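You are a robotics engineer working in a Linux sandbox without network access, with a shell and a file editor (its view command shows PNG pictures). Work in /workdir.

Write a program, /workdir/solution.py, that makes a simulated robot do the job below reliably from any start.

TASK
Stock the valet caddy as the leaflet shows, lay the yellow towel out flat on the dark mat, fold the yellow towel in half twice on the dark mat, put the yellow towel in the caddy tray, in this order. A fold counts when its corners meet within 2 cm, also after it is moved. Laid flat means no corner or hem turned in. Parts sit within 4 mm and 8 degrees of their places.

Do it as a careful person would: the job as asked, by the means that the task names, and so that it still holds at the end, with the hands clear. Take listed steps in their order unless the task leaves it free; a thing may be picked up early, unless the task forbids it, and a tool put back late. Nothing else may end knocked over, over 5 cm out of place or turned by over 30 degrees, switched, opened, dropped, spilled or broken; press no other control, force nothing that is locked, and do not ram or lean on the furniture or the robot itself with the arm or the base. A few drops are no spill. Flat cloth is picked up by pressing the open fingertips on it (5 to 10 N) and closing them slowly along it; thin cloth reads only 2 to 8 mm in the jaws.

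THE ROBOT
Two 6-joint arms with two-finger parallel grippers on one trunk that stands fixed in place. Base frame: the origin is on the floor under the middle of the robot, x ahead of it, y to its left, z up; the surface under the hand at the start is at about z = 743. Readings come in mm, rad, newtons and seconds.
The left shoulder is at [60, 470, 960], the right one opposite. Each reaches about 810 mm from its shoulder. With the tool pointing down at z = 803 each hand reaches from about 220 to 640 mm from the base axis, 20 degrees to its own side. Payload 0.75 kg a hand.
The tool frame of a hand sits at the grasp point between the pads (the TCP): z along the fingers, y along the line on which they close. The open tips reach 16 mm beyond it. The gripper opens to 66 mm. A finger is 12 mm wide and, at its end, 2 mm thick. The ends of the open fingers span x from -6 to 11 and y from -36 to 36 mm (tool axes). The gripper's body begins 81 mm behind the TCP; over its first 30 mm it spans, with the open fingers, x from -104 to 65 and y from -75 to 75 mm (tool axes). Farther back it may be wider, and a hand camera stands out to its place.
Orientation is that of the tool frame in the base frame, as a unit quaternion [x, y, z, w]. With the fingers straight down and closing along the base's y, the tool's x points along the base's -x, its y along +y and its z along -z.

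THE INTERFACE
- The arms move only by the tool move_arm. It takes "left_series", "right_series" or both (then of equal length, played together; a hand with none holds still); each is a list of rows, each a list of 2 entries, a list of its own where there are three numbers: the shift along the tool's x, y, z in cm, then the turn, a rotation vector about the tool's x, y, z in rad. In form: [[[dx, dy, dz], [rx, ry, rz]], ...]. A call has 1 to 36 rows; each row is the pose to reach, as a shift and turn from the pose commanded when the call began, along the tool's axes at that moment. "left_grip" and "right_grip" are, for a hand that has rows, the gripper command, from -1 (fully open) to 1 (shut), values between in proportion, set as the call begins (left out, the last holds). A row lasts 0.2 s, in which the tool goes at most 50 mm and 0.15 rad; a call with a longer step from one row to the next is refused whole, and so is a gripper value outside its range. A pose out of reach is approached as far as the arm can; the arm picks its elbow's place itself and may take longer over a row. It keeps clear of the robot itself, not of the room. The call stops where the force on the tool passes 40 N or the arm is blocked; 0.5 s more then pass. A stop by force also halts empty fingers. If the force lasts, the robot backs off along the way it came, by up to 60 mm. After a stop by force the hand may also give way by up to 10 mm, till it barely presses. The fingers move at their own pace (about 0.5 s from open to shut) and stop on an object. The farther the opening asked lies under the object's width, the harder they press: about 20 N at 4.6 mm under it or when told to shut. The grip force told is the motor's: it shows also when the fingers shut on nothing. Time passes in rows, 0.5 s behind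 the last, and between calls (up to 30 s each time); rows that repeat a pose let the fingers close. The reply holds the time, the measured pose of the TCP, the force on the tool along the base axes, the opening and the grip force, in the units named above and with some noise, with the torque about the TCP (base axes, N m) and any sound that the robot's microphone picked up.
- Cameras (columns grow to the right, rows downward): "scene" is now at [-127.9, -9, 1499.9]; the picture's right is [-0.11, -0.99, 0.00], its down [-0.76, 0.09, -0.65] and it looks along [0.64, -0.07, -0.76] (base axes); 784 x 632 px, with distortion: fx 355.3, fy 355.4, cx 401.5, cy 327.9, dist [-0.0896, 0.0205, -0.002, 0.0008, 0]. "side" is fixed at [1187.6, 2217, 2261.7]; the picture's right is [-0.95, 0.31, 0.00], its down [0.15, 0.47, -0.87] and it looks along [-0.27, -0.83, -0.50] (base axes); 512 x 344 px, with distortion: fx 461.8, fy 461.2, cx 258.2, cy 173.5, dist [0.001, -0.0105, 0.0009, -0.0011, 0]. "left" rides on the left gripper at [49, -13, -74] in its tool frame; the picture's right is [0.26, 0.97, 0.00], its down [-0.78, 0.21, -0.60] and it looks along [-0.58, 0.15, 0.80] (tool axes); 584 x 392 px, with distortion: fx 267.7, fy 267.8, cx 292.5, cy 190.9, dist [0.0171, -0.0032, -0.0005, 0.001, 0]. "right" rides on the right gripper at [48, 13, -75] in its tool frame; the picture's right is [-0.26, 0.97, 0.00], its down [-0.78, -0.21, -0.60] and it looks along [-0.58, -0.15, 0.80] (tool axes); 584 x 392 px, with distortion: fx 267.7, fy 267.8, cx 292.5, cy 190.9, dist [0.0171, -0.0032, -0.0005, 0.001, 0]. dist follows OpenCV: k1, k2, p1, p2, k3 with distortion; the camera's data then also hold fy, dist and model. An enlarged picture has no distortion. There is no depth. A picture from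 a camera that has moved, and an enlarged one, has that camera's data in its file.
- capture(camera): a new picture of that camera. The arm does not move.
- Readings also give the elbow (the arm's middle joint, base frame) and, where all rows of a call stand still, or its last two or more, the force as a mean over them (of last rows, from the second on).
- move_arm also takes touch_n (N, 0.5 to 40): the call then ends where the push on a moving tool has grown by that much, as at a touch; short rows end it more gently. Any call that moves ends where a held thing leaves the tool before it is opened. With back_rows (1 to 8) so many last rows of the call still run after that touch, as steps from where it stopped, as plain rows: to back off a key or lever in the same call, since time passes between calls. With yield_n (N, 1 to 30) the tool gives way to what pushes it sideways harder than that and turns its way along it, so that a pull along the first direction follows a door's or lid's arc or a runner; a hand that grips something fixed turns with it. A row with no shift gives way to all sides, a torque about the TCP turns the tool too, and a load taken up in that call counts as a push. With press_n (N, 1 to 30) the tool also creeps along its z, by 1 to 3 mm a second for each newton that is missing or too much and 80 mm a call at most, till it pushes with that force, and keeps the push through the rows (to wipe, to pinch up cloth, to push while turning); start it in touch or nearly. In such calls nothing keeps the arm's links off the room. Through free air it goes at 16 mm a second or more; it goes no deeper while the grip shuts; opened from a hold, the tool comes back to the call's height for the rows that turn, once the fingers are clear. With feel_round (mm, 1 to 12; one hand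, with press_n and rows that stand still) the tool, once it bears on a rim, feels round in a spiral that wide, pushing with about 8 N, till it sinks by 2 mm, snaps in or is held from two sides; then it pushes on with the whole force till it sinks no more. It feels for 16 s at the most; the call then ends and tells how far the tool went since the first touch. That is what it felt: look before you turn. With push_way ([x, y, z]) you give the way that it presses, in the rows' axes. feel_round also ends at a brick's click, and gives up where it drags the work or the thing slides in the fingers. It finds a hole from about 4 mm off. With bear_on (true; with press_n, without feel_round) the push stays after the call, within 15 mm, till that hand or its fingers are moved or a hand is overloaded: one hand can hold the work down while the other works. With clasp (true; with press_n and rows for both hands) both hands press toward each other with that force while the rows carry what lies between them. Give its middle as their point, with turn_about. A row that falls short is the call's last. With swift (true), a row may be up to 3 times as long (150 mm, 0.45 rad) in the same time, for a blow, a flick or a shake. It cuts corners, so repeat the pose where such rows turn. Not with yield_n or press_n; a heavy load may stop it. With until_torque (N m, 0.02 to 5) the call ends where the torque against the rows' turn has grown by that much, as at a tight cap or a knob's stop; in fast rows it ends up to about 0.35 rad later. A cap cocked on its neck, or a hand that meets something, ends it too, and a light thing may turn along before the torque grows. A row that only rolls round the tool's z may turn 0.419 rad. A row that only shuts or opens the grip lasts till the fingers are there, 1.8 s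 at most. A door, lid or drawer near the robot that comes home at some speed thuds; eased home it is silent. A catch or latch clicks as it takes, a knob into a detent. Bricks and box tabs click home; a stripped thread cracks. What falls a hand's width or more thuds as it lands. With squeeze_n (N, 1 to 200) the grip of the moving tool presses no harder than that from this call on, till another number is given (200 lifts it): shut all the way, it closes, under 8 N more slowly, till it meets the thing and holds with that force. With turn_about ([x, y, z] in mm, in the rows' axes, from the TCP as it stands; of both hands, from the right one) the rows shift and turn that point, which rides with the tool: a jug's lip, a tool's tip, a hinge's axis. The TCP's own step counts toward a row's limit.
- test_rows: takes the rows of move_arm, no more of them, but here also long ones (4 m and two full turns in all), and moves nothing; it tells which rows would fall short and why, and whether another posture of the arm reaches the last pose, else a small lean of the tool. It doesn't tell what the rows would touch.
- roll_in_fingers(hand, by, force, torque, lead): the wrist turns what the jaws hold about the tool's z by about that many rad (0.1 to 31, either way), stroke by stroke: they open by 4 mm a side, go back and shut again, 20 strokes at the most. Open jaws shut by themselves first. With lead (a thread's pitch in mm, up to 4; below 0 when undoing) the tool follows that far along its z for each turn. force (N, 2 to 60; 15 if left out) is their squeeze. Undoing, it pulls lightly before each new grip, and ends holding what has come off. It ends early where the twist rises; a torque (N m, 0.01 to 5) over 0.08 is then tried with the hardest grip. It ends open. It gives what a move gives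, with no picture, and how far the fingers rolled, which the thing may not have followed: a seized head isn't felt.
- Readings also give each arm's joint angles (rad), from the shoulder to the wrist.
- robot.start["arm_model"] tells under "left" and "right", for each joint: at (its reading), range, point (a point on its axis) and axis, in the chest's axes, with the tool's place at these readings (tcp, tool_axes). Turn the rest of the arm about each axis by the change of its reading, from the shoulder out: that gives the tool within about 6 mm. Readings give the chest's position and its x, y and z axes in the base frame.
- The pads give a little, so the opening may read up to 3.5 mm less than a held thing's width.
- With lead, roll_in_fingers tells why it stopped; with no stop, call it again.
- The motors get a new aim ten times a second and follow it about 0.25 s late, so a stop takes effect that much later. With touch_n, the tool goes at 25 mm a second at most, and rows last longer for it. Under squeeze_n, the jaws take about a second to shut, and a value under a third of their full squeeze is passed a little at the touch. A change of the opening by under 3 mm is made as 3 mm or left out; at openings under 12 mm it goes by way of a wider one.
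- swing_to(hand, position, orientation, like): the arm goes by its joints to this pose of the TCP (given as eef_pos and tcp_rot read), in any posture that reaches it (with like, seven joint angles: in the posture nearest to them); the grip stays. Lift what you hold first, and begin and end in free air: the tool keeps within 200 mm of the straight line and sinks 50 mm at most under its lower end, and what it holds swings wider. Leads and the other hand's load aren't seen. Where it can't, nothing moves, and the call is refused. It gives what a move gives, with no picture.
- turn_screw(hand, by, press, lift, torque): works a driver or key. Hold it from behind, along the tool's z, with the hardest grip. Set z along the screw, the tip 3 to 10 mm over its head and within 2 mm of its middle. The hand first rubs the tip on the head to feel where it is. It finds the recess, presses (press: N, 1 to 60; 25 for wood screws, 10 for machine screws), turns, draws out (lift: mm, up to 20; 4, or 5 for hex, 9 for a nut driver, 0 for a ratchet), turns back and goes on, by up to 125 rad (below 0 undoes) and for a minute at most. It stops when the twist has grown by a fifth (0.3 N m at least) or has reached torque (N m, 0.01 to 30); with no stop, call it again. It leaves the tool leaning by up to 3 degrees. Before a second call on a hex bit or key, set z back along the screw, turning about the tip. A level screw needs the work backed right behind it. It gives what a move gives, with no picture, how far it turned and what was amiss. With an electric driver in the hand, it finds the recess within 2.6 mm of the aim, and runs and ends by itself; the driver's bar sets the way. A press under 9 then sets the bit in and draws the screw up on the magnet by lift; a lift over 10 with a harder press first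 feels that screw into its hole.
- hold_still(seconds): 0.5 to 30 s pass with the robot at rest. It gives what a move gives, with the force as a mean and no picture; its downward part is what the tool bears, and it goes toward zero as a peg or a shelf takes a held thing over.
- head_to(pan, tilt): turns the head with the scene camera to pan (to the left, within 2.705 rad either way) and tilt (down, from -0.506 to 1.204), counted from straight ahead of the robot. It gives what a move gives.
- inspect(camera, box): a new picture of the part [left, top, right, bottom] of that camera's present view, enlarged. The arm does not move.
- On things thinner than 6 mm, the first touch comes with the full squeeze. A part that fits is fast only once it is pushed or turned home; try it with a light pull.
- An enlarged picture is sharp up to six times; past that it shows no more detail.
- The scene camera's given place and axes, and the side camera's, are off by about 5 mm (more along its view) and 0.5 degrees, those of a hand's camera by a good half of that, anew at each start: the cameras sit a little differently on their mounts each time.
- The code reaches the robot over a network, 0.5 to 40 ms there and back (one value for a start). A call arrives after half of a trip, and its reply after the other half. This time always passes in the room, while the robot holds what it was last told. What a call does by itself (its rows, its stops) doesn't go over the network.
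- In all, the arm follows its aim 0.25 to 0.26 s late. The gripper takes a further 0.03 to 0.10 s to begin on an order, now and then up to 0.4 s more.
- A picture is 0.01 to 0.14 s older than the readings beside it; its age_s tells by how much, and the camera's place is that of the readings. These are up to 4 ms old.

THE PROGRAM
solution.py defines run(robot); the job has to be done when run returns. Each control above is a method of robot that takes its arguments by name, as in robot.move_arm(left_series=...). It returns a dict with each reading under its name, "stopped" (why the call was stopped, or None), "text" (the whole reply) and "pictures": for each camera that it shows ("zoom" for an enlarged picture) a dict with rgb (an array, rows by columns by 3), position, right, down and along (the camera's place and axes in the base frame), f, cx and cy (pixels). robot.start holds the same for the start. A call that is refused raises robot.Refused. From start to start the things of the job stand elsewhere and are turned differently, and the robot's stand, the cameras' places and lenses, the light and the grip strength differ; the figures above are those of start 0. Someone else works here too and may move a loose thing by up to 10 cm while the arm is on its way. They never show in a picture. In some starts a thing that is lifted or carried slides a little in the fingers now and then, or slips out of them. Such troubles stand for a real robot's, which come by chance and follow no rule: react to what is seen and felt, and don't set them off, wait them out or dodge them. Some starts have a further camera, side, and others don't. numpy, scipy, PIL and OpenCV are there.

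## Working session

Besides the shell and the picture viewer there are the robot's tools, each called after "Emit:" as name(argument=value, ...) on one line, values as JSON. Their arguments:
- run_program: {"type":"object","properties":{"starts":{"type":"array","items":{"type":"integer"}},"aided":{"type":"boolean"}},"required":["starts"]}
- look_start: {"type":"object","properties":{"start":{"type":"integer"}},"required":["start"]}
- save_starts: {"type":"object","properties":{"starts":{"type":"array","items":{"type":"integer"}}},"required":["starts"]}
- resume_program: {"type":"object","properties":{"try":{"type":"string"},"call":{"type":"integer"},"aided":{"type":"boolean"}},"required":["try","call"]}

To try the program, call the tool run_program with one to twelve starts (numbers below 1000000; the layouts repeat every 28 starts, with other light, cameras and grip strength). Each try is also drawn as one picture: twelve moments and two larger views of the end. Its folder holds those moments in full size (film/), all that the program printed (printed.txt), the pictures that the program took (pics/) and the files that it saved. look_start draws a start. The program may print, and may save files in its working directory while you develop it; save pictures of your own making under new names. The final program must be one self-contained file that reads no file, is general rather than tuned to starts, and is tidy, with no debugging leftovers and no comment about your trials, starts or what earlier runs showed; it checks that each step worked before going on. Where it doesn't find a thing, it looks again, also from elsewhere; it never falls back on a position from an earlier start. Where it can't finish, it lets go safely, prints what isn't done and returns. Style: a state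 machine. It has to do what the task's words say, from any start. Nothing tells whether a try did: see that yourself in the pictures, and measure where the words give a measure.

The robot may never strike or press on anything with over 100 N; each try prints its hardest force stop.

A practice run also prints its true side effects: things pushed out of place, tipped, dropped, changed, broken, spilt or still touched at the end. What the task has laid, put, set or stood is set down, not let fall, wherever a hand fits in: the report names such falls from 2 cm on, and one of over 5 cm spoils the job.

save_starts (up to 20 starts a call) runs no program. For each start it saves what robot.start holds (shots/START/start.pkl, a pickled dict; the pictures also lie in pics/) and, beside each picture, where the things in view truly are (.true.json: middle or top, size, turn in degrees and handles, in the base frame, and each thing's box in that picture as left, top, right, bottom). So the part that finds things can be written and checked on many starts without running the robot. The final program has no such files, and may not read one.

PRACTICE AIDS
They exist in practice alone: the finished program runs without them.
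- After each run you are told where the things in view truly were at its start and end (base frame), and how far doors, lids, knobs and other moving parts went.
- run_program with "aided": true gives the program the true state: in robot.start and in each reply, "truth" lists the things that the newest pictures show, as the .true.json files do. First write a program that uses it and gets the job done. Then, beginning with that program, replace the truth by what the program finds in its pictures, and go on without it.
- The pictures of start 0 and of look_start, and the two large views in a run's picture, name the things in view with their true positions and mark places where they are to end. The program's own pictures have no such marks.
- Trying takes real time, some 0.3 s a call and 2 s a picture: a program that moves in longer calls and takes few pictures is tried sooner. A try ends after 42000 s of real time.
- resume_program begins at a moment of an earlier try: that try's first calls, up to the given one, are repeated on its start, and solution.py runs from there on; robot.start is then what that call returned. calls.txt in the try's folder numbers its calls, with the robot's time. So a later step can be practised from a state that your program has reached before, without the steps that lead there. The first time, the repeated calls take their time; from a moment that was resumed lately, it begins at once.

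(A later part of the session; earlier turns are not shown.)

Emit:
run_program(starts=[14,15,16,17,18,19,20,21,22,23,24,25], aided=true)

```text
start 14: the program ran to its end; ended at 1339 s after 793 calls; force stops 0; side effects: none; picture: runs/040_start14/film.png
truly, at the start (base frame, mm): valet caddy middle [414.0, -460.0, 760.0], turned -73.0 degrees; glass cleaner bottle middle [428.0, 404.0, 800.0], turned -103.0 degrees; wax bottle middle [344.0, 228.0, 800.0], turned 115.0 degrees; wheel cleaner bottle middle [250.0, 239.0, 800.0], turned -167.0 degrees; touch-up paint stick middle [261.0, 337.0, 782.0], turned 158.0 degrees; lacquer stick middle [334.0, 360.0, 782.0], turned -31.0 degrees; door seal stick middle [306.0, 414.0, 782.0], turned -161.0 degrees; lock oil stick middle [285.0, 473.0, 782.0], turned 140.0 degrees; yellow towel middle [582.0, 275.0, 757.0], its own corners [[589.0, 294.0, 741.0], [655.0, 225.0, 747.0], [639.0, 211.0, 776.0], [449.0, 342.0, 742.0]], 29% lying open; dark mat top [435.0, -60.0, 743.0], turned -90.0 degrees; caddy tray top [357.0, -477.0, 744.0], turned -73.0 degrees
truly, at the end (base frame, mm): valet caddy middle [414.0, -460.0, 760.0], turned -73.0 degrees; glass cleaner bottle middle [515.0, -358.0, 808.0], turned -4.0 degrees; wax bottle middle [537.0, -422.0, 808.0], turned 124.0 degrees; wheel cleaner bottle middle [555.0, -488.0, 808.0], turned 151.0 degrees; touch-up paint stick middle [458.0, -367.0, 790.0], turned 71.0 degrees; lacquer stick middle [472.0, -415.0, 790.0], turned -77.0 degrees; door seal stick middle [487.0, -464.0, 790.0], turned 159.0 degrees; lock oil stick middle [501.0, -512.0, 790.0], turned 13.0 degrees; yellow towel middle [382.0, -5.0, 746.0], its own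 corners [[502.0, 149.0, 744.0], [493.0, -165.0, 744.0], [225.0, -161.0, 743.0], [234.0, 156.0, 746.0]], 88% lying open; dark mat top [435.0, -60.0, 743.0], turned -90.0 degrees; caddy tray top [357.0, -477.0, 744.0], turned -73.0 degrees; valet leaflet middle [789.0, -304.0, 873.0], turned -106.0 degrees
CHECK_STOCK the glass cleaner bottle does not stand in its hole
SEAT_PART the caddy is not where it was
SEAT_PART the caddy is not where it was
SEAT_PART the caddy is not where it was
SEAT_PART the caddy is not where it was

start 15: the program ran to its end; ended at 1000 s after 588 calls; force stops 0; side effects: none; picture: runs/040_start15/film.png
truly, at the start (base frame, mm): valet caddy middle [440.0, -464.0, 760.0], turned 68.0 degrees; glass cleaner bottle middle [493.0, 423.0, 800.0], turned -175.0 degrees; wax bottle middle [258.0, 208.0, 800.0], turned -178.0 degrees; wheel cleaner bottle middle [324.0, 286.0, 800.0], turned -118.0 degrees; touch-up paint stick middle [380.0, 418.0, 782.0], turned 24.0 degrees; lacquer stick middle [352.0, 176.0, 782.0], turned 148.0 degrees; door seal stick middle [249.0, 396.0, 782.0], turned -96.0 degrees; lock oil stick middle [246.0, 268.0, 782.0], turned 90.0 degrees; yellow towel middle [501.0, 288.0, 758.0], its own corners [[481.0, 318.0, 742.0], [577.0, 223.0, 762.0], [555.0, 215.0, 769.0], [373.0, 364.0, 741.0]], 31% lying open; dark mat top [435.0, -60.0, 743.0], turned -90.0 degrees; caddy tray top [494.0, -486.0, 744.0], turned 68.0 degrees
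truly, at the end (base frame, mm): valet caddy middle [440.0, -464.0, 760.0], turned 68.0 degrees; glass cleaner bottle middle [297.0, -480.0, 808.0], turned 103.0 degrees; wax bottle middle [322.0, -417.0, 808.0], turned 155.0 degrees; wheel cleaner bottle middle [347.0, -354.0, 808.0], turned 60.0 degrees; touch-up paint stick middle [347.0, -509.0, 790.0], turned 12.0 degrees; lacquer stick middle [367.0, -462.0, 790.0], turned -42.0 degrees; door seal stick middle [387.0, -415.0, 790.0], turned 136.0 degrees; lock oil stick middle [404.0, -368.0, 790.0], turned 156.0 degrees; yellow towel middle [380.0, -3.0, 745.0], its own corners [[494.0, 155.0, 745.0], [499.0, -156.0, 744.0], [231.0, -167.0, 744.0], [223.0, 152.0, 744.0]], 89% lying open; dark mat top [435.0, -60.0, 743.0], turned -90.0 degrees; caddy tray top [494.0, -486.0, 744.0], turned 68.0 degrees; valet leaflet middle [795.0, -275.0, 873.0], turned -92.0 degrees

start 16: the program ran to its end; ended at 1014 s after 598 calls; force stops 0; side effects: none; picture: runs/040_start16/film.png
truly, at the start (base frame, mm): valet caddy middle [397.0, -395.0, 760.0], turned 7.0 degrees; glass cleaner bottle middle [378.0, 518.0, 800.0], turned -16.0 degrees; wax bottle middle [248.0, 299.0, 800.0], turned -114.0 degrees; wheel cleaner bottle middle [346.0, 345.0, 800.0], turned -91.0 degrees; touch-up paint stick middle [412.0, 302.0, 782.0], turned -93.0 degrees; lacquer stick middle [311.0, 466.0, 782.0], turned -4.0 degrees; door seal stick middle [314.0, 421.0, 782.0], turned 164.0 degrees; lock oil stick middle [254.0, 441.0, 782.0], turned 134.0 degrees; yellow towel middle [534.0, 409.0, 758.0], its own corners [[505.0, 413.0, 741.0], [608.0, 319.0, 742.0], [596.0, 358.0, 744.0], [392.0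, 442.0, 741.0]], 28% lying open; dark mat top [435.0, 40.0, 743.0], turned -90.0 degrees; caddy tray top [404.0, -454.0, 744.0], turned 7.0 degrees; valet leaflet middle [759.0, -71.0, 873.0], turned -93.0 degrees
truly, at the end (base frame, mm): valet caddy middle [397.0, -395.0, 760.0], turned 7.0 degrees; glass cleaner bottle middle [314.0, -277.0, 808.0], turned -116.0 degrees; wax bottle middle [382.0, -270.0, 808.0], turned 157.0 degrees; wheel cleaner bottle middle [450.0, -260.0, 808.0], turned -39.0 degrees; touch-up paint stick middle [313.0, -337.0, 790.0], turned -106.0 degrees; lacquer stick middle [364.0, -330.0, 790.0], turned -30.0 degrees; door seal stick middle [414.0, -324.0, 790.0], turned 17.0 degrees; lock oil stick middle [464.0, -318.0, 790.0], turned 147.0 degrees; yellow towel middle [407.0, 9.0, 746.0], its own corners [[562.0, 162.0, 744.0], [538.0, -153.0, 757.0], [309.0, -147.0, 744.0], [267.0, 152.0, 744.0]], 88% lying open; dark mat top [435.0, 40.0, 743.0], turned -90.0 degrees; caddy tray top [404.0, -454.0, 744.0], turned 7.0 degrees

start 17: the program ran to its end; ended at 900 s after 546 calls; force stops 0; side effects: none; picture: runs/040_start17/film.png
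truly, at the start (base frame, mm): valet caddy middle [453.0, -480.0, 760.0], turned -100.0 degrees; glass cleaner bottle middle [253.0, 433.0, 800.0], turned 38.0 degrees; wax bottle middle [250.0, 359.0, 800.0], turned 89.0 degrees; wheel cleaner bottle middle [430.0, 433.0, 800.0], turned -74.0 degrees; touch-up paint stick middle [369.0, 198.0, 782.0], turned -107.0 degrees; lacquer stick middle [274.0, 184.0, 782.0], turned 33.0 degrees; door seal stick middle [527.0, 176.0, 782.0], turned -173.0 degrees; lock oil stick middle [335.0, 396.0, 782.0], turned -161.0 degrees; yellow towel middle [501.0, 288.0, 758.0], its own corners [[481.0, 318.0, 742.0], [577.0, 223.0, 762.0], [555.0, 215.0, 769.0], [373.0, 364.0, 741.0]], 31% lying open; dark mat top [435.0, -60.0, 743.0], turned -90.0 degrees; caddy tray top [395.0, -471.0, 744.0], turned -100.0 degrees
truly, at the end (base frame, mm): valet caddy middle [453.0, -481.0, 760.0], turned -99.0 degrees; glass cleaner bottle middle [590.0, -435.0, 808.0], turned -153.0 degrees; wax bottle middle [578.0, -502.0, 808.0], turned -83.0 degrees; wheel cleaner bottle middle [567.0, -569.0, 808.0], turned -144.0 degrees; touch-up paint stick middle [533.0, -417.0, 790.0], turned 115.0 degrees; lacquer stick middle [524.0, -467.0, 790.0], turned -37.0 degrees; door seal stick middle [517.0, -517.0, 790.0], turned 108.0 degrees; lock oil stick middle [507.0, -568.0, 790.0], turned 116.0 degrees; yellow towel middle [501.0, 288.0, 758.0], its own corners [[481.0, 318.0, 742.0], [577.0, 223.0, 762.0], [555.0, 215.0, 769.0], [373.0, 364.0, 741.0]], 31% lying open; dark mat top [435.0, -60.0, 743.0], turned -90.0 degrees; caddy tray top [395.0, -471.0, 744.0], turned -99.0 degrees
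CHECK_STOCK the caddy is not to be seen
FIND_CADDY the caddy is not to be seen
FIND_CADDY the caddy is not to be seen
CHECK_STOCK the touch-up paint stick does not stand in its hole
CHECK_STOCK the touch-up paint stick does not stand in its hole
FIND_PARTS not all parts are to be seen

start 18: the program ran to its end; ended at 812 s after 496 calls; force stops 0; side effects: valet seal is still touched; picture: runs/040_start18/film.png
truly, at the start (base frame, mm): valet caddy middle [405.0, -509.0, 760.0], turned 16.0 degrees; glass cleaner bottle middle [340.0, 298.0, 800.0], turned -119.0 degrees; wax bottle middle [273.0, 396.0, 800.0], turned -74.0 degrees; wheel cleaner bottle middle [346.0, 190.0, 800.0], turned -106.0 degrees; touch-up paint stick middle [239.0, 298.0, 782.0], turned -157.0 degrees; lacquer stick middle [259.0, 143.0, 782.0], turned -65.0 degrees; door seal stick middle [369.0, 368.0, 782.0], turned 120.0 degrees; lock oil stick middle [288.0, 214.0, 782.0], turned -89.0 degrees; yellow towel middle [553.0, 281.0, 758.0], its own corners [[529.0, 307.0, 741.0], [634.0, 250.0, 741.0], [574.0, 187.0, 772.0], [420.0, 381.0, 741.0]], 37% lying open; dark mat top [435.0, -110.0, 743.0], turned -90.0 degrees; caddy tray top [421.0, -566.0, 744.0], turned 16.0 degrees
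truly, at the end (base frame, mm): valet caddy middle [404.0, -509.0, 760.0], turned 17.0 degrees; glass cleaner bottle middle [303.0, -405.0, 808.0], turned -166.0 degrees; wax bottle middle [368.0, -386.0, 808.0], turned -169.0 degrees; wheel cleaner bottle middle [433.0, -367.0, 808.0], turned 176.0 degrees; touch-up paint stick middle [311.0, -465.0, 790.0], turned 150.0 degrees; lacquer stick middle [360.0, -451.0, 790.0], turned 43.0 degrees; door seal stick middle [406.0, -435.0, 854.0], turned 80.0 degrees; lock oil stick middle [458.0, -422.0, 790.0], turned -75.0 degrees; yellow towel middle [553.0, 281.0, 758.0], its own corners [[529.0, 307.0, 741.0], [634.0, 250.0, 741.0], [574.0, 187.0, 772.0], [420.0, 381.0, 741.0]], 37% lying open; dark mat top [435.0, -110.0, 743.0], turned -90.0 degrees; caddy tray top [421.0, -566.0, 744.0], turned 17.0 degrees
SEAT_PART the caddy is not where it was
SEAT_PART the door seal stick is not where it was
HAND_OVER the door seal stick is not where it was
SEAT_PART the caddy is not where it was
SEAT_PART the caddy is not where it was
SEAT_PART the caddy is not where it was

start 19: the program ran to its end; ended at 798 s after 499 calls; force stops 0; side effects: valet towel is still touched; picture: runs/040_start19/film.png
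truly, at the start (base frame, mm): valet caddy middle [394.0, -407.0, 760.0], turned 88.0 degrees; glass cleaner bottle middle [368.0, 267.0, 800.0], turned -125.0 degrees; wax bottle middle [517.0, 468.0, 800.0], turned -104.0 degrees; wheel cleaner bottle middle [398.0, 511.0, 800.0], turned -166.0 degrees; touch-up paint stick middle [316.0, 440.0, 782.0], turned 60.0 degrees; lacquer stick middle [269.0, 238.0, 782.0], turned -70.0 degrees; door seal stick middle [329.0, 363.0, 782.0], turned -35.0 degrees; lock oil stick middle [248.0, 300.0, 782.0], turned -169.0 degrees; yellow towel middle [554.0, 319.0, 761.0], its own corners [[557.0, 332.0, 741.0], [646.0, 289.0, 757.0], [552.0, 248.0, 761.0], [417.0, 368.0, 741.0]], 29% lying open; dark mat top [435.0, -10.0, 743.0], turned -90.0 degrees; caddy tray top [453.0, -408.0, 744.0], turned 88.0 degrees
truly, at the end (base frame, mm): valet caddy middle [394.0, -407.0, 760.0], turned 88.0 degrees; glass cleaner bottle middle [264.0, -472.0, 808.0], turned 138.0 degrees; wax bottle middle [268.0, -404.0, 808.0], turned -175.0 degrees; wheel cleaner bottle middle [268.0, -336.0, 808.0], turned 116.0 degrees; touch-up paint stick middle [323.0, -481.0, 790.0], turned 62.0 degrees; lacquer stick middle [325.0, -430.0, 790.0], turned -128.0 degrees; door seal stick middle [327.0, -380.0, 790.0], turned -131.0 degrees; lock oil stick middle [328.0, -328.0, 790.0], turned -83.0 degrees; yellow towel middle [370.0, 15.0, 746.0], its own corners [[498.0, 165.0, 744.0], [508.0, -143.0, 744.0], [216.0, -138.0, 743.0], [241.0, 176.0, 744.0]], 88% lying open; dark mat top [435.0, -10.0, 743.0], turned -90.0 degrees; caddy tray top [453.0, -408.0, 744.0], turned 88.0 degrees
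TAKE_CORNERS the fingers did not catch the towel

start 20: the program ran to its end; ended at 1097 s after 669 calls; force stops 0; side effects: none; picture: runs/040_start20/film.png
truly, at the start (base frame, mm): valet caddy middle [442.0, -457.0, 760.0], turned -96.0 degrees; glass cleaner bottle middle [334.0, 312.0, 800.0], turned -152.0 degrees; wax bottle middle [422.0, 144.0, 800.0], turned -100.0 degrees; wheel cleaner bottle middle [424.0, 393.0, 800.0], turned -161.0 degrees; touch-up paint stick middle [341.0, 148.0, 782.0], turned 133.0 degrees; lacquer stick middle [357.0, 252.0, 782.0], turned 65.0 degrees; door seal stick middle [359.0, 421.0, 782.0], turned -88.0 degrees; lock oil stick middle [314.0, 201.0, 782.0], turned -76.0 degrees; yellow towel middle [632.0, 224.0, 761.0], its own corners [[600.0, 220.0, 742.0], [721.0, 210.0, 750.0], [721.0, 235.0, 778.0], [493.0, 199.0, 741.0]], 24% lying open; dark mat top [485.0, -110.0, 743.0], turned -90.0 degrees; caddy tray top [383.0, -451.0, 744.0], turned -96.0 degrees
truly, at the end (base frame, mm): valet caddy middle [442.0, -457.0, 760.0], turned -96.0 degrees; glass cleaner bottle middle [575.0, -401.0, 808.0], turned 51.0 degrees; wax bottle middle [568.0, -469.0, 808.0], turned 175.0 degrees; wheel cleaner bottle middle [561.0, -536.0, 808.0], turned 146.0 degrees; touch-up paint stick middle [517.0, -388.0, 790.0], turned 47.0 degrees; lacquer stick middle [513.0, -438.0, 790.0], turned 4.0 degrees; door seal stick middle [508.0, -489.0, 790.0], turned 158.0 degrees; lock oil stick middle [502.0, -540.0, 790.0], turned -101.0 degrees; yellow towel middle [632.0, 224.0, 761.0], its own corners [[600.0, 220.0, 742.0], [721.0, 210.0, 750.0], [721.0, 235.0, 778.0], [493.0, 199.0, 741.0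]], 24% lying open; dark mat top [485.0, -110.0, 743.0], turned -90.0 degrees; caddy tray top [383.0, -451.0, 744.0], turned -96.0 degrees
HAND_OVER a part slipped out of the fingers
CHECK_STOCK the touch-up paint stick does not stand in its hole
CHECK_STOCK the touch-up paint stick does not stand in its hole
CHECK_STOCK the touch-up paint stick does not stand in its hole
CHECK_STOCK the touch-up paint stick does not stand in its hole
CHECK_STOCK the touch-up paint stick does not stand in its hole

start 21: the program ran to its end; ended at 963 s after 581 calls; force stops 0; side effects: none; picture: runs/040_start21/film.png
truly, at the start (base frame, mm): valet caddy middle [417.0, -451.0, 760.0], turned -87.0 degrees; glass cleaner bottle middle [297.0, 336.0, 800.0], turned 120.0 degrees; wax bottle middle [251.0, 186.0, 800.0], turned 160.0 degrees; wheel cleaner bottle middle [349.0, 435.0, 800.0], turned -47.0 degrees; touch-up paint stick middle [404.0, 209.0, 782.0], turned -1.0 degrees; lacquer stick middle [247.0, 407.0, 782.0], turned 79.0 degrees; door seal stick middle [330.0, 233.0, 782.0], turned -87.0 degrees; lock oil stick middle [233.0, 247.0, 782.0], turned 165.0 degrees; yellow towel middle [530.0, 267.0, 756.0], its own corners [[511.0, 281.0, 741.0], [601.0, 170.0, 750.0], [586.0, 237.0, 776.0], [396.0, 322.0, 741.0]], 30% lying open; dark mat top [435.0, -60.0, 743.0], turned -90.0 degrees; caddy tray top [358.0, -454.0, 744.0], turned -87.0 degrees
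truly, at the end (base frame, mm): valet caddy middle [417.0, -451.0, 760.0], turned -87.0 degrees; glass cleaner bottle middle [541.0, -375.0, 808.0], turned -36.0 degrees; touch-up paint stick middle [481.0, -370.0, 790.0], turned -94.0 degrees; lacquer stick middle [484.0, -422.0, 790.0], turned -29.0 degrees; door seal stick middle [486.0, -471.0, 790.0], turned -175.0 degrees; lock oil stick middle [490.0, -522.0, 790.0], turned 89.0 degrees; yellow towel middle [383.0, -2.0, 746.0], its own corners [[520.0, 145.0, 744.0], [507.0, -147.0, 744.0], [233.0, -162.0, 744.0], [239.0, 154.0, 749.0]], 85% lying open; dark mat top [435.0, -60.0, 743.0], turned -90.0 degrees; caddy tray top [358.0, -454.0, 744.0], turned -87.0 degrees; valet leaflet middle [793.0, -75.0, 873.0], turned -80.0 degrees

start 22: the program ran to its end; ended at 841 s after 514 calls; force stops 0; side effects: none; picture: runs/040_start22/film.png
truly, at the start (base frame, mm): valet caddy middle [368.0, -381.0, 760.0], turned 96.0 degrees; glass cleaner bottle middle [381.0, 509.0, 800.0], turned -90.0 degrees; wax bottle middle [316.0, 302.0, 800.0], turned -78.0 degrees; wheel cleaner bottle middle [267.0, 369.0, 800.0], turned -158.0 degrees; touch-up paint stick middle [245.0, 478.0, 782.0], turned 22.0 degrees; lacquer stick middle [320.0, 549.0, 782.0], turned 67.0 degrees; door seal stick middle [235.0, 297.0, 782.0], turned -115.0 degrees; lock oil stick middle [242.0, 551.0, 782.0], turned 16.0 degrees; yellow towel middle [487.0, 389.0, 760.0], its own corners [[457.0, 408.0, 742.0], [575.0, 330.0, 754.0], [560.0, 341.0, 775.0], [354.0, 404.0, 742.0]], 23% lying open; dark mat top [385.0, 40.0, 743.0], turned -90.0 degrees; caddy tray top [427.0, -375.0, 744.0], turned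 96.0 degrees; valet leaflet middle [733.0, -43.0, 873.0], turned -95.0 degrees
truly, at the end (base frame, mm): valet caddy middle [368.0, -381.0, 760.0], turned 96.0 degrees; glass cleaner bottle middle [249.0, -462.0, 808.0], turned -98.0 degrees; wax bottle middle [241.0, -393.0, 808.0], turned -152.0 degrees; wheel cleaner bottle middle [234.0, -326.0, 808.0], turned 12.0 degrees; touch-up paint stick middle [307.0, -464.0, 790.0], turned -97.0 degrees; lacquer stick middle [303.0, -413.0, 790.0], turned -44.0 degrees; door seal stick middle [297.0, -363.0, 790.0], turned -56.0 degrees; lock oil stick middle [285.0, 1.0, 785.0], turned -72.0 degrees; yellow towel middle [487.0, 389.0, 760.0], its own corners [[457.0, 408.0, 742.0], [575.0, 330.0, 754.0], [560.0, 341.0, 775.0], [354.0, 404.0, 742.0]], 23% lying open; dark mat top [385.0, 40.0, 743.0], turned -90.0 degrees; caddy tray top [427.0, -375.0, 744.0], turned 96.0 degrees
SEAT_PART the caddy is not where it was
SEAT_PART the caddy is not where it was
SEAT_PART the caddy is not where it was
HAND_OVER the lock oil stick is not where it was
SEAT_PART the caddy is not where it was
HAND_OVER the lock oil stick is not where it was

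start 23: the program ran to its end; ended at 1014 s after 579 calls; force stops 0; side effects: none; picture: runs/040_start23/film.png
truly, at the start (base frame, mm): valet caddy middle [476.0, -385.0, 760.0], turned 20.0 degrees; glass cleaner bottle middle [312.0, 446.0, 800.0], turned 72.0 degrees; wax bottle middle [300.0, 304.0, 800.0], turned -87.0 degrees; wheel cleaner bottle middle [366.0, 315.0, 800.0], turned 25.0 degrees; touch-up paint stick middle [352.0, 562.0, 782.0], turned 65.0 degrees; lacquer stick middle [244.0, 291.0, 782.0], turned -81.0 degrees; door seal stick middle [389.0, 486.0, 782.0], turned -138.0 degrees; lock oil stick middle [242.0, 400.0, 782.0], turned -172.0 degrees; yellow towel middle [582.0, 408.0, 759.0], its own corners [[592.0, 422.0, 741.0], [645.0, 310.0, 758.0], [603.0, 336.0, 783.0], [484.0, 537.0, 741.0]], 33% lying open; dark mat top [435.0, 40.0, 743.0], turned -90.0 degrees; caddy tray top [496.0, -441.0, 744.0], turned 20.0 degrees
truly, at the end (base frame, mm): valet caddy middle [476.0, -387.0, 760.0], turned 20.0 degrees; glass cleaner bottle middle [368.0, -290.0, 808.0], turned -21.0 degrees; wax bottle middle [432.0, -266.0, 808.0], turned 176.0 degrees; wheel cleaner bottle middle [497.0, -243.0, 808.0], turned 91.0 degrees; touch-up paint stick middle [381.0, -347.0, 790.0], turned -17.0 degrees; lacquer stick middle [428.0, -330.0, 790.0], turned -79.0 degrees; door seal stick middle [476.0, -314.0, 790.0], turned 42.0 degrees; lock oil stick middle [525.0, -296.0, 790.0], turned -164.0 degrees; yellow towel middle [384.0, 1.0, 746.0], its own corners [[502.0, 156.0, 744.0], [515.0, -152.0, 744.0], [234.0, -158.0, 744.0], [232.0, 158.0, 747.0]], 86% lying open; dark mat top [435.0, 40.0, 743.0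], turned -90.0 degrees; caddy tray top [495.0, -443.0, 744.0], turned 20.0 degrees; valet leaflet middle [756.0, -184.0, 873.0], turned -92.0 degrees

start 24: the program ran to its end; ended at 702 s after 442 calls; force stops 0; side effects: valet towel is still touched; picture: runs/040_start24/film.png
truly, at the start (base frame, mm): valet caddy middle [471.0, -518.0, 760.0], turned -72.0 degrees; glass cleaner bottle middle [307.0, 288.0, 800.0], turned -118.0 degrees; wax bottle middle [401.0, 147.0, 800.0], turned -83.0 degrees; wheel cleaner bottle middle [386.0, 245.0, 800.0], turned -98.0 degrees; touch-up paint stick middle [372.0, 318.0, 782.0], turned -20.0 degrees; lacquer stick middle [301.0, 156.0, 782.0], turned 11.0 degrees; door seal stick middle [318.0, 346.0, 782.0], turned 81.0 degrees; lock oil stick middle [413.0, 392.0, 782.0], turned -115.0 degrees; yellow towel middle [612.0, 221.0, 757.0], its own corners [[591.0, 235.0, 741.0], [705.0, 181.0, 765.0], [676.0, 187.0, 782.0], [463.0, 279.0, 741.0]], 32% lying open; dark mat top [485.0, -110.0, 743.0], turned -90.0 degrees; caddy tray top [414.0, -536.0, 744.0], turned -72.0 degrees
truly, at the end (base frame, mm): valet caddy middle [471.0, -518.0, 760.0], turned -72.0 degrees; glass cleaner bottle middle [572.0, -414.0, 808.0], turned 33.0 degrees; wax bottle middle [593.0, -479.0, 808.0], turned 172.0 degrees; touch-up paint stick middle [513.0, -425.0, 790.0], turned -172.0 degrees; lacquer stick middle [529.0, -473.0, 790.0], turned -46.0 degrees; lock oil stick middle [559.0, -569.0, 790.0], turned -160.0 degrees; yellow towel middle [360.0, 197.0, 754.0], its own corners [[362.0, 142.0, 741.0], [328.0, 31.0, 744.0], [320.0, 113.0, 741.0], [365.0, 385.0, 741.0]], 33% lying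 open; dark mat top [485.0, -110.0, 743.0], turned -90.0 degrees; caddy tray top [414.0, -536.0, 744.0], turned -72.0 degrees
CHECK_STOCK the caddy is not to be seen
DOUBLE the right hand does not reach the towel

start 25: the program ran to its end; ended at 992 s after 593 calls; force stops 0; side effects: none; picture: runs/040_start25/film.png
truly, at the start (base frame, mm): valet caddy middle [513.0, -365.0, 760.0], turned -12.0 degrees; glass cleaner bottle middle [269.0, 479.0, 800.0], turned -76.0 degrees; wax bottle middle [342.0, 296.0, 800.0], turned -97.0 degrees; wheel cleaner bottle middle [330.0, 376.0, 800.0], turned -14.0 degrees; touch-up paint stick middle [415.0, 500.0, 782.0], turned -47.0 degrees; lacquer stick middle [256.0, 340.0, 782.0], turned -54.0 degrees; door seal stick middle [331.0, 453.0, 782.0], turned 34.0 degrees; lock oil stick middle [273.0, 421.0, 782.0], turned -161.0 degrees; yellow towel middle [552.0, 447.0, 755.0], its own corners [[557.0, 467.0, 741.0], [617.0, 397.0, 741.0], [540.0, 395.0, 753.0], [470.0, 579.0, 741.0]], 29% lying open; dark mat top [435.0, 40.0, 743.0], turned -90.0 degrees; caddy tray top [501.0, -423.0, 744.0], turned -12.0 degrees
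truly, at the end (base frame, mm): valet caddy middle [513.0, -366.0, 760.0], turned -12.0 degrees; glass cleaner bottle middle [474.0, -228.0, 808.0], turned -147.0 degrees; wax bottle middle [539.0, -241.0, 808.0], turned 107.0 degrees; wheel cleaner bottle middle [606.0, -256.0, 808.0], turned 18.0 degrees; touch-up paint stick middle [453.0, -284.0, 790.0], turned -148.0 degrees; lacquer stick middle [503.0, -293.0, 790.0], turned 44.0 degrees; door seal stick middle [553.0, -304.0, 790.0], turned -11.0 degrees; lock oil stick middle [603.0, -315.0, 790.0], turned 160.0 degrees; yellow towel middle [386.0, -8.0, 746.0], its own corners [[510.0, 148.0, 744.0], [474.0, -154.0, 746.0], [241.0, -172.0, 744.0], [229.0, 145.0, 742.0]], 87% lying open; dark mat top [435.0, 40.0, 743.0], turned -90.0 degrees; caddy tray top [501.0, -424.0, 744.0], turned -12.0 degrees; valet leaflet middle [797.0, -66.0, 873.0], turned -84.0 degrees
```

```bash
cd /workdir && cat src/40_kit.py
```

```text
# ---------------------------------------------------------------- seeing the kit

@dataclass(frozen=True)
class Shape:
    """A turned part: its size, and the height above its foot at which it is gripped."""
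    height: float
    radius: float
    top_radius: float
    shoulder: float
    cap: float
    grip: float


BOTTLE = Shape(height=120.0, radius=21.0, top_radius=12.3, shoulder=88.0, cap=16.0, grip=76.0)
STICK = Shape(height=85.0, radius=12.0, top_radius=12.0, shoulder=85.0, cap=0.0, grip=65.0)


@dataclass(frozen=True)
class Part:
    name: str
    shape: Shape
    colour: str


PARTS = [Part("glass cleaner bottle", BOTTLE, "blue"), Part("wax bottle", BOTTLE, "orange"),
         Part("wheel cleaner bottle", BOTTLE, "red"), Part("touch-up paint stick", STICK, "black"),
         Part("lacquer stick", STICK, "white"), Part("door seal stick", STICK, "green"),
         Part("lock oil stick", STICK, "purple")]
# Hue and its tolerance in degrees, and the least saturation.
HUES = {"red": (0, 11, 0.5), "orange": (22, 10, 0.55), "yellow": (47, 14, 0.36), "green": (127, 28, 0.25),
        "teal": (188, 14, 0.25), "blue": (220, 14, 0.5), "purple": (270, 22, 0.22)}

# The caddy in its own frame: a block with holes, and the tray toward -y.
BLOCK_Z, HOLE_Z, TRAY_Z = 780.0, 748.0, 744.0
BLOCK = np.array([[-102.0, 42.0], [102.0, 42.0], [102.0, 161.0], [-102.0, 161.0]])
TRAY_MIDDLE, TRAY_HALF = np.array([0.0, -59.0]), 96.0
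HOLES = {BOTTLE: np.array([[x, 126.5] for x in (-68.0, 0.0, 68.0)]),
         STICK: np.array([[x, 67.5] for x in (-76.5, -25.5, 25.5, 76.5)])}
HOLE_PLAY = 2.0


def ramp(value, low, high):
    return np.clip((value - low) / (high - low), 0, 1)


def likeness(rgb, colour):
    """How much each pixel looks like a colour, from 0 to 1."""
    hue, saturation, value = cv2.split(cv2.cvtColor(blurred(rgb, 0.8) / 255, cv2.COLOR_RGB2HSV))
    light = np.percentile(value, 85)
    if colour == "white":
        return ramp(saturation, 0.13, 0.07) * ramp(value, 0.85 * light, 1.12 * light)
    if colour == "black":
        around = cv2.morphologyEx(value, cv2.MORPH_CLOSE, np.ones((45, 45)))
        return ramp(value / (around + 0.02), 0.8, 0.55) * ramp(saturation * value, 0.1, 0.06)
    middle, tolerance, least = HUES[colour]
    return (ramp(np.abs((hue - middle + 180) % 360 - 180), 1.2 * tolerance, 0.8 * tolerance)
            * ramp(saturation, 0.85 * least, 1.15 * least) * ramp(value, 0.08, 0.16))


def plan_grid(low, high, step):
    """Points on the bench, indexed by x and then by y."""
    return np.dstack(np.meshgrid(*(np.arange(a, b, step) for a, b in zip(low, high)), indexing="ij"))


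def ring(radius, count=32):
    """A circle as short edge segments."""
    angles = np.linspace(0, 2 * math.pi, count, endpoint=False)
    return radius * heading(angles[:, None] + [0.0, 0.02])


def line(start, end, count=10):
    shares = np.linspace(0.05, 0.95, count)[:, None] + [0.0, 0.01]
    return start + shares[..., None] * (end - start)


def fit_edges(view, model, spans, colour=None):
    """The values, each within its span, at which the model's edge segments best meet edges
    in the picture, and the contrast along them there. With a colour, each segment has a third
    point, on the side where that colour is to be."""
    spans = np.array(spans, float)
    values = np.zeros(len(spans))
    steps = np.linspace(-1, 1, {2: 61, 3: 21, 4: 11}[len(spans)])
    trials = np.array(list(itertools.product(steps, repeat=len(spans))), np.float32)
    like = likeness(view.rgb, colour) if colour else None
    for share in (1.0, 0.25, 0.08):
        segments = model(values)
        seen = view.sees(segments[:, 0])
        if seen.sum() < 12:
            return values, 0.0
        pixels = view.project(segments[seen])
        normals = across(unit(pixels[:, 1] - pixels[:, 0]))
        shifts = np.array([((view.project(model(values + change)[seen, 0]) - pixels[:, 0]) * normals).sum(1)
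                           for change in np.diag(share * spans)], np.float32)
        reach = math.ceil(np.abs(shifts).sum(0).max()) + 8
        spots = pixels[:, :1] + np.arange(-reach, reach, 0.25)[:, None] * normals[:, None]

        def slope(image, width):
            return ndimage.gaussian_filter1d(pick(image, spots), 4 * width, axis=1, order=1) * 10 * width

        light = ndimage.gaussian_filter1d(pick(view.rgb, spots).mean(2), 16, axis=1)
        strength = np.sqrt(np.tanh(2 * length(slope(view.rgb, 1.0)) / (light + 25)) / 2)
        if colour:
            inward = np.sign(((pixels[:, 2] - pixels[:, 0]) * normals).sum(1))
            strength *= 1 + 0.8 * np.clip(1.5 * inward[:, None] * slope(like, 1.5), -1, 0.4)
        strength *= pick(view.free, spots) > 0.99
        stride = 4 * (steps[1] - steps[0]) * np.abs(shifts).mean(1).max()
        strength = ndimage.maximum_filter1d(strength, 1 + 2 * int(stride / 2), axis=1)
        scores = strength[np.arange(len(pixels)), np.rint((trials @ shifts + reach) * 4).astype(int)]
        best = (scores.mean(1) - 0.01 * ((values / spans + share * trials) ** 2).sum(1)).argmax()
        values = values + share * spans * trials[best]
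    return values, float(scores[best].mean() ** 2)


def part_edges(shape, foot, axis, eye):
    """The edges by which a part with this foot and axis shows to an eye, each with a point on
    the side of the body's colour, or its own start where that is neither side."""
    side = unit(np.cross(axis, eye - foot))
    plane = np.array([side, np.cross(axis, side)])      # its second axis points away from the eye
    rim, sole = ring(shape.top_radius) @ plane, ring(shape.radius - 0.3)[19:30] @ plane
    far, near = foot + shape.height * axis + rim[:17], foot + (shape.height - shape.cap) * axis + rim[19:30]
    edges = [(far, far[:, :1] - (shape.cap == 0) * 0.5 * rim[:17, :1]),
             (near, near[:, :1] - (shape.cap > 0) * 5 * axis),
             (foot + axis + sole, foot + 9 * axis + sole[:, :1])]
    tangent = math.asin(min(shape.radius / max((foot - eye) @ plane[1], 1.0), 0.9))
    for angle in (-tangent, math.pi + tangent):
        outward = shape.radius * heading(angle) @ plane
        flank = line(foot + outward + 0.1 * shape.shoulder * axis, foot + outward + shape.shoulder * axis, 14)
        edges.append((flank, flank[:, :1] - 0.5 * outward))
    return np.concatenate([np.concatenate(pair, 1) for pair in edges])


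def roundness(view, grid, z, radius):
    """How well a level circle about each point of a grid shows as an edge, from 0 to 1."""
    step = round(grid[1, 0, 0] - grid[0, 0, 0])
    points = at(plan_grid(grid[0, 0], grid[-1, -1] + 0.5, 1.0), z)
    slope = np.gradient(blurred(np.log(view.sample(blurred(view.rgb.mean(2), 0.7), points) + 12), 0.8))
    strength = np.tanh(np.hypot(*slope) / 0.04) * view.sees(points)
    offsets = plan_grid([-16, -16], [17, 17], 1.0)
    band = np.exp(-((length(offsets) - radius) / 1.2) ** 2)
    slope_angle, band_angle = np.arctan2(*slope), np.arctan2(offsets[..., 0], offsets[..., 1])
    match = sum(cv2.filter2D(strength * wave(2 * slope_angle), -1, band * wave(2 * band_angle) / band.sum())
                for wave in (np.cos, np.sin))
    return ndimage.maximum_filter(match, step)[::step, ::step]


def find_parts(views, parts, low, high, level=BENCH_Z):
    """Where the parts stand within a rectangle, and how sure each is (0 to 1)."""
    step = 3.0
    grid = plan_grid(np.subtract(low, 40), np.add(high, 40), step)
    totals, weights = ({part: np.zeros(grid.shape[:2]) for part in parts} for _ in range(2))

    def mean_over(image, radius, inner=None):
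        offsets = length(plan_grid([-36, -36], [37, 37], step))
        kernel = ((offsets <= radius) & (offsets >= (inner or 0))).astype(np.float32)
        return cv2.filter2D(image, -1, kernel / kernel.sum())

    for view in views:
        for part in parts:
            shape = part.shape
            body = likeness(view.rgb, part.colour) * view.free
            top = likeness(view.rgb, "white") * view.free if shape is BOTTLE else body
            high_up, lower = (at(grid, level + z) for z in (shape.height, 0.85 * shape.shoulder))
            face, rim = view.sample(top, high_up), shape.top_radius
            score = mean_over(face, rim - 3) - 1.1 * mean_over(face, rim + 9, rim + 3)
            if shape is BOTTLE:
                score = np.minimum(score + 0.3, 2 * mean_over(view.sample(body, lower), shape.radius - 2))
            elif part.colour == "black":
                column = [view.sample(body, at(grid, level + z)) for z in (12, 52, 68)]
                flank = sum(mean_over(face, rim - 4) - 0.8 * mean_over(face, rim + 12, rim + 4)
                            for face in column) / len(column)
                score = ramp(flank, 0.0, 0.3) * 1.8 * (roundness(view, grid, level + shape.height, rim) - 0.3)
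            elif part.colour == "white":
                capped = sum(likeness(view.rgb, other.colour) for other in PARTS if other.shape is BOTTLE)
                score = score - 3 * mean_over(view.sample(capped, high_up), rim + 7)
            weight = mean_over(view.sample(view.free, high_up), rim + 6) > 0.97
            weight = weight * ramp(-unit(high_up - view.origin)[..., 2], 0.45, 0.75)
            totals[part] += weight * np.maximum(score, 0)
            weights[part] += weight
    found = {}
    for part in parts:
        scores = totals[part] / (weights[part] + 0.3) * np.all((grid >= low) & (grid <= high), -1)
        best = np.unravel_index(scores.argmax(), scores.shape)
        found[part] = grid[best], float(scores[best])
    return found


def measure_standing(view, part, foot):
    """The foot of an upright part, refined on its edges; None if they do not show."""
    shift, contrast = fit_edges(
        view, lambda shift: part_edges(part.shape, foot + at(shift, 0.0), UP, view.origin), [10, 10], part.colour)
    return foot + at(shift, 0.0) if contrast > 0.22 else None


def without(view, shape, foot, axis=UP):
    """A copy of a view in which a part counts as hiding what is behind it."""
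    side = unit(np.cross(axis, [1.0, 0.0, 0.0]))
    circle = ring(1.0)[:, 0] @ [side, np.cross(axis, side)]
    sections = ((0.0, shape.radius), (shape.shoulder, shape.radius), (shape.height, shape.top_radius))
    return view.behind([np.vstack([foot + z * axis + (radius + 2) * circle for z, radius in sections])])


def find_caddy(views, low, high):
    """The caddy's frame within a rectangle of the bench, and how sure it is (0 to 1)."""
    step = 4.0
    grid = plan_grid(np.subtract(low, 200), np.add(high, 200), step)
    points = at(grid, BLOCK_Z)
    votes, counts = np.zeros(grid.shape[:2]), np.zeros(grid.shape[:2])
    for view in views:
        value = view.rgb.max(2)
        teal = likeness(view.rgb, "teal")
        if teal.sum() > 300:
            teal = teal * (value > 0.62 * np.percentile(value[teal > 0.5], 70))
        seen = view.sees(points) & (unit(points - view.origin)[..., 2] < -0.5)
        votes += seen * (2 * view.sample(teal, points) - 1)
        counts += seen
    evidence = (votes / np.maximum(counts, 1)).astype(np.float32)
    around, best = plan_grid([-208, -208], [209, 209], step), (0.0, None)
    for yaw in np.arange(-math.pi, math.pi, 0.06):
        local = Frame(np.zeros(2), yaw).local(around)
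        beyond = (np.abs(local) - BLOCK[2]).max(-1)
        pattern = np.where(beyond < 0, np.where(local[..., 1] > BLOCK[0, 1], 1.0, 0.25), -1.0 * (beyond < 20))
        for shape, holes in HOLES.items():
            pattern[length(local[..., None, :] - holes).min(-1) < shape.radius] = -2.0
        scores = cv2.filter2D(evidence, -1, (pattern / np.abs(pattern).sum()).astype(np.float32))
        if scores.max() > best[0]:
            best = float(scores.max()), Frame(grid[np.unravel_index(scores.argmax(), scores.shape)], yaw)
    return best[1], best[0]


def measure_caddy(view, caddy, filled=()):
    """The caddy's frame, refined on the block's outline and its empty holes; None if they do
    not show."""
    edges = [line(BLOCK[i - 1], BLOCK[i], 10) for i in range(4)]
    for shape, holes in HOLES.items():
        edges += [hole + ring(shape.radius + HOLE_PLAY, 20) for hole in holes
                  if not any(length(hole - other) < 1 for other in filled)]
    edges = np.concatenate(edges)

    def moved(values):
        block = Frame(caddy.world(BLOCK.mean(0)) + values[:2], caddy.yaw + values[2])
        return Frame(block.world(-BLOCK.mean(0)), block.yaw)

    values, contrast = fit_edges(view, lambda values: at(moved(values).world(edges), BLOCK_Z), [8, 8, 0.06])
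    trace('caddy contrast', contrast)  # dev
    return moved(values) if contrast > 0.25 else None


def caddy_drawings(view):
    """The corner pixels of dark four-sided drawings on white paper, the squarest first."""
    colour = blurred(view.rgb, 0.7)
    value, chroma = colour.max(2), np.ptp(colour, axis=2)
    paper = (chroma < 0.16 * value) & (value > 0.7 * np.percentile(value[view.free], 90))
    found = []
    for contour in cv2.findContours(paper.astype(np.uint8), cv2.RETR_LIST, cv2.CHAIN_APPROX_NONE)[0]:
        area, hull = cv2.contourArea(contour), cv2.convexHull(contour)
        if area < 0.003 * view.lens[0, 0] ** 2 or len(hull) < 4:
            continue
        corners = cv2.approxPolyN(hull.astype(np.float32), 4).reshape(-1, 2)
        inside = cv2.fillConvexPoly(np.zeros(paper.shape, np.uint8), hull, 1) > 0
        red, green, blue = np.median(colour[inside], 0)
        filling = area / (cv2.contourArea(corners) + 1)
        if (len(corners) == 4 and filling > 0.88 and view.free[inside].all()
                and min(green, blue) > 1.2 * red and paper[inside].mean() < 0.3):
            found.append((filling, corners))
    return [corners for _, corners in sorted(found, key=lambda pair: -pair[0])]


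def read_drawing(view, corners):
    """Each part's hole as a drawing of the caddy from above shows it; None if it does not."""
    if cv2.contourArea(corners, oriented=True) > 0:
        corners = corners[::-1]
    outline = np.float32([[-102, -161], [102, -161], [102, 161], [-102, 161]])
    patch = plan_grid([-1, -1], [1.01, 1.01], 0.1).reshape(-1, 2)
    patch = patch[length(patch) <= 1]
    maps = {part: likeness(view.rgb, part.colour) for part in PARTS}
    maps[PARTS[4]] = ramp(view.rgb.min(2) / np.percentile(view.rgb.min(2), 90), 0.45, 0.65)
    for turn in range(4):
        warp = cv2.getPerspectiveTransform(outline, np.roll(corners, turn, 0).astype(np.float32))
        layout, clear = {}, True
        for shape, holes in HOLES.items():
            parts = [part for part in PARTS if part.shape is shape]
            spots = cv2.perspectiveTransform(holes[:, None] + (shape.radius + 8) * patch, warp)
            shares = np.array([pick(maps[part], spots).mean(1) * (part.colour != "black") for part in parts])
            trace('shares', turn, shares)  # dev
            for row, column in zip(*linear_sum_assignment(-shares)):
                layout[parts[row]] = holes[column]
                rivals = np.delete(shares[row], column).max()
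                clear &= parts[row].colour == "black" or shares[row, column] > 0.03 + 2 * rivals
        if clear:
            return layout
    return None
```

```bash
cd /workdir/runs && for s in 14 17 18 20 22 24; do echo "--- $s"; grep -n -E "TROUBLE|seated| caddy |caddy moved" 040_start$s/log.txt | cut -c1-100 | awk '{$1="";print}' | tail -22 | tr '\n' ';' ; echo; done
```

```text
--- 14
 848s 1013r] caddy contrast 0.41; 901s 1070r] caddy contrast 0.32; 901s 1070r] caddy moved [0.67,2.26] -1.98; 912s 1084r] seated blue 0.82; 914s 1087r] caddy 0.51 [418.2,-451.8]; 916s 1090r] caddy contrast 0.26; 916s 1090r] seated orange 0.55; 916s 1090r] seated red 0.64; 916s 1090r] seated black 0.69; 916s 1090r] seated white 0.77; 916s 1090r] seated green 0.71; 916s 1090r] seated purple 0.00; 916s 1090r] seated blue 0.75; 919s 1094r] caddy 0.55 [418.1,-453.0]; 922s 1097r] caddy contrast 0.30; 922s 1097r] seated purple 0.00; 926s 1102r] caddy 0.52 [421.6,-456.2]; 930s 1106r] caddy contrast 0.30; 930s 1106r] seated purple 0.00; 937s 1113r] caddy 0.50 [417.5,-452.0]; 941s 1118r] caddy contrast 0.33; 941s 1118r] seated purple 0.77;
--- 17
 799s 947r] caddy 0.49 [452.2,-478.5]; 802s 950r] caddy contrast 0.29; 802s 950r] seated orange 0.61; 802s 950r] seated blue 0.82; 802s 950r] seated red 0.76; 802s 950r] seated white 0.77; 802s 950r] seated green 0.75; 802s 950r] seated purple 0.75; 802s 950r] seated black 0.00; 804s 953r] caddy 0.53 [451.3,-478.3]; 807s 957r] caddy contrast 0.28; 807s 957r] seated black 0.00; 811s 961r] caddy 0.52 [451.5,-478.9]; 815s 965r] caddy contrast 0.28; 815s 965r] seated black 0.00; 821s 971r] caddy 0.54 [451.2,-478.7]; 824s 974r] caddy contrast 0.34; 824s 974r] seated black 0.00; 826s 976r] TROUBLE the touch-up paint stick does not stand in its hole; 830s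 980r] caddy 0.51 [455.0,-482.5]; 833s 984r] caddy contrast 0.29; 900s 1052r] TROUBLE not all parts are to be seen;
--- 18
 474s 565r] caddy moved [-1.06,1.05] -7.44; 489s 585r] seated black 0.60; 544s 645r] caddy contrast 0.00; 544s 645r] TROUBLE the caddy is not where it was; 563s 668r] caddy 0.48 [401.8,-515.6]; 566s 671r] caddy contrast 0.40; 589s 694r] TROUBLE the door seal stick is not where it was; 594s 699r] caddy 0.48 [409.4,-514.3]; 596s 703r] caddy contrast 0.41; 618s 725r] TROUBLE the door seal stick is not where it was; 620s 729r] caddy 0.50 [405.2,-514.6]; 623s 732r] caddy contrast 0.39; 667s 780r] caddy contrast 0.00; 667s 780r] TROUBLE the caddy is not where it was; 689s 808r] caddy 0.48 [407.2,-516.2]; 691s 811r] caddy contrast 0.40; 737s 862r] caddy contrast 0.00; 737s 862r] TROUBLE the caddy is not where it was; 756s 887r] caddy 0.48 [408.3,-514.8]; 759s 890r] caddy contrast 0.40; 812s 944r] caddy contrast 0.00; 812s 944r] TROUBLE the caddy is not where it was;
--- 20
 1057s 1241r] caddy contrast 0.34; 1057s 1241r] caddy moved [0.23,1.8] 4.56; 1069s 1257r] seated black 0.69; 1072s 1260r] caddy 0.48 [448.1,-455.4]; 1074s 1263r] caddy contrast 0.32; 1074s 1263r] seated orange 0.62; 1074s 1263r] seated blue 0.83; 1074s 1263r] seated red 0.82; 1074s 1263r] seated purple 0.75; 1074s 1263r] seated white 0.77; 1074s 1263r] seated green 0.73; 1074s 1263r] seated black 0.00; 1077s 1267r] caddy 0.52 [451.8,-457.0]; 1080s 1270r] caddy contrast 0.30; 1080s 1270r] seated black 0.00; 1084s 1274r] caddy 0.53 [451.7,-452.5]; 1088s 1279r] caddy contrast 0.30; 1088s 1279r] seated black 0.00; 1092s 1284r] caddy 0.51 [451.6,-452.9]; 1095s 1287r] caddy contrast 0.38; 1095s 1287r] seated black 0.00; 1097s 1289r] TROUBLE the touch-up paint stick does not stand in its hole;
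--- 22
 465s 577r] caddy moved [-0.91,0.83] 4.98; 482s 599r] seated white 0.77; 531s 656r] caddy contrast 0.00; 531s 656r] TROUBLE the caddy is not where it was; 551s 680r] caddy 0.51 [374.2,-379.7]; 553s 683r] caddy contrast 0.38; 597s 731r] caddy contrast 0.00; 597s 731r] TROUBLE the caddy is not where it was; 618s 757r] caddy 0.51 [374.6,-381.0]; 620s 760r] caddy contrast 0.37; 677s 820r] caddy contrast 0.00; 677s 820r] TROUBLE the caddy is not where it was; 695s 843r] caddy 0.50 [374.5,-380.3]; 698s 846r] caddy contrast 0.38; 719s 869r] TROUBLE the lock oil stick is not where it was; 721s 872r] caddy 0.49 [374.4,-380.7]; 724s 875r] caddy contrast 0.38; 787s 941r] caddy contrast 0.00; 787s 941r] TROUBLE the caddy is not where it was; 806s 964r] caddy 0.51 [374.4,-380.8]; 808s 967r] caddy contrast 0.38; 841s 999r] TROUBLE the lock oil stick is not where it was;
--- 24
 612s 751r] caddy contrast 0.00; 612s 751r] TROUBLE the caddy is not to be seen; 614s 755r] caddy 0.55 [468.1,-519.2]; 617s 758r] caddy contrast 0.26; 635s 778r] caddy 0.50 [468.3,-517.7]; 638s 781r] caddy contrast 0.00; 640s 785r] caddy 0.58 [468.3,-521.7]; 643s 789r] caddy contrast 0.30; 643s 789r] seated orange 0.61; 643s 789r] seated red 0.77; 643s 789r] seated blue 0.86; 643s 789r] seated white 0.77; 643s 789r] seated black 0.00; 643s 789r] seated green 0.76; 643s 789r] seated purple 0.00; 646s 792r] caddy 0.54 [468.0,-517.7]; 649s 796r] caddy contrast 0.00; 652s 799r] caddy 0.59 [468.0,-521.7]; 656s 803r] caddy contrast 0.29; 656s 803r] seated black 0.67; 656s 803r] seated purple 0.76; 702s 926r] TROUBLE the right hand does not reach the towel;
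```

```bash
cd /workdir/dev && cat lib.py vclose.py; ls ../runs/040_start20/dbg | tail -30 | tr '\n' ' '; ls ../runs/040_start22/dbg | tail -30 | tr '\n' ' '
```

```text
"""offline access to the program's code and to kept data"""
import glob,pickle,sys,os,json
import numpy as np, cv2
sys.path.insert(0,'/workdir/dev')
from common import truth,start,loadpic,grid
np.set_printoptions(linewidth=200,suppress=True,precision=2)
def trace(*a): pass
def keep(*a,**k): pass
for _f in sorted(glob.glob('/workdir/src/*.py')): exec(compile(open(_f).read(),_f,'exec'),globals())
def unpack(o):
    if isinstance(o,tuple) and len(o)==2 and isinstance(o[0],str):
        if o[0]=='View':
            v=View.__new__(View); v.__dict__.update(o[1]); v.rgb=cv2.imdecode(v.rgb,1); v.free=cv2.imdecode(v.free,0)>0; return v
        if o[0] in('Frame','Place'): return globals()[o[0]](**o[1])
    if isinstance(o,list): return [unpack(x) for x in o]
    if isinstance(o,dict): return {k:unpack(x) for k,x in o.items()}
    return o
def load(f): return unpack(pickle.load(open(f,'rb')))
def kept(run,tag): return [load(f) for f in sorted(glob.glob(f'{run}/dbg/*_{tag}.pkl'))]
def calls(run):
    out=[]; f=open(run+'/calls.pkl','rb')
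    while True:
        try: out.append(pickle.load(f))
        except Exception: return out
def runs(n): return sorted(glob.glob(f'/workdir/runs/{n:03d}_*'),key=lambda r:int(r.split('start')[-1].split('_')[0]) if r.split('start')[-1].split('_')[0].isdigit() else 0)
class FakeRobot:
    def __init__(s,st): s.start=st
"""vclose.py cols w h run:tag ..."""
from vout import *
cols,w,h=map(int,sys.argv[1:4]); ims=[];lab=[]
for a in sys.argv[4:]:
    n,t,*sel=a.split(':')
    for r in runs(int(n)):
        ks=kept(r,t)
        if sel: ks=[ks[int(i)] for i in sel[0].split(',') if int(i)<len(ks)]
        for k in ks: ims.append(k['obj'].rgb); lab.append(r.split('/')[-1].replace('_start','/')+t+str(k['n']))
grid(ims,cols,'/workdir/view/a.png',size=(w,h),labels=lab)
063_items.pkl 064_items.pkl 065_items.pkl 066_hover.pkl 067_held.pkl 068_held.pkl 069_stock.pkl 070_stock.pkl 071_stock.pkl 072_stock.pkl 073_items.pkl 074_items.pkl 075_items.pkl 076_hover.pkl 077_held.pkl 078_held.pkl 079_stock.pkl 080_stock.pkl 081_stock.pkl 082_stock.pkl 083_items.pkl 084_items.pkl 085_items.pkl 086_hover.pkl 087_held.pkl 088_held.pkl 089_stock.pkl 090_stock.pkl 091_stock.pkl 092_stock.pkl 040_held.pkl 041_hover.pkl 042_held.pkl 043_held.pkl 044_hover.pkl 045_held.pkl 046_held.pkl 047_held.pkl 048_items.pkl 049_items.pkl 050_hover.pkl 051_held.pkl 052_held.pkl 053_held.pkl 054_items.pkl 055_items.pkl 056_hover.pkl 057_held.pkl 058_held.pkl 059_held.pkl 060_items.pkl 061_hover.pkl 062_items.pkl 063_items.pkl 064_hover.pkl 065_held.pkl 066_held.pkl 067_held.pkl 068_items.pkl 069_hover.pkl 
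```

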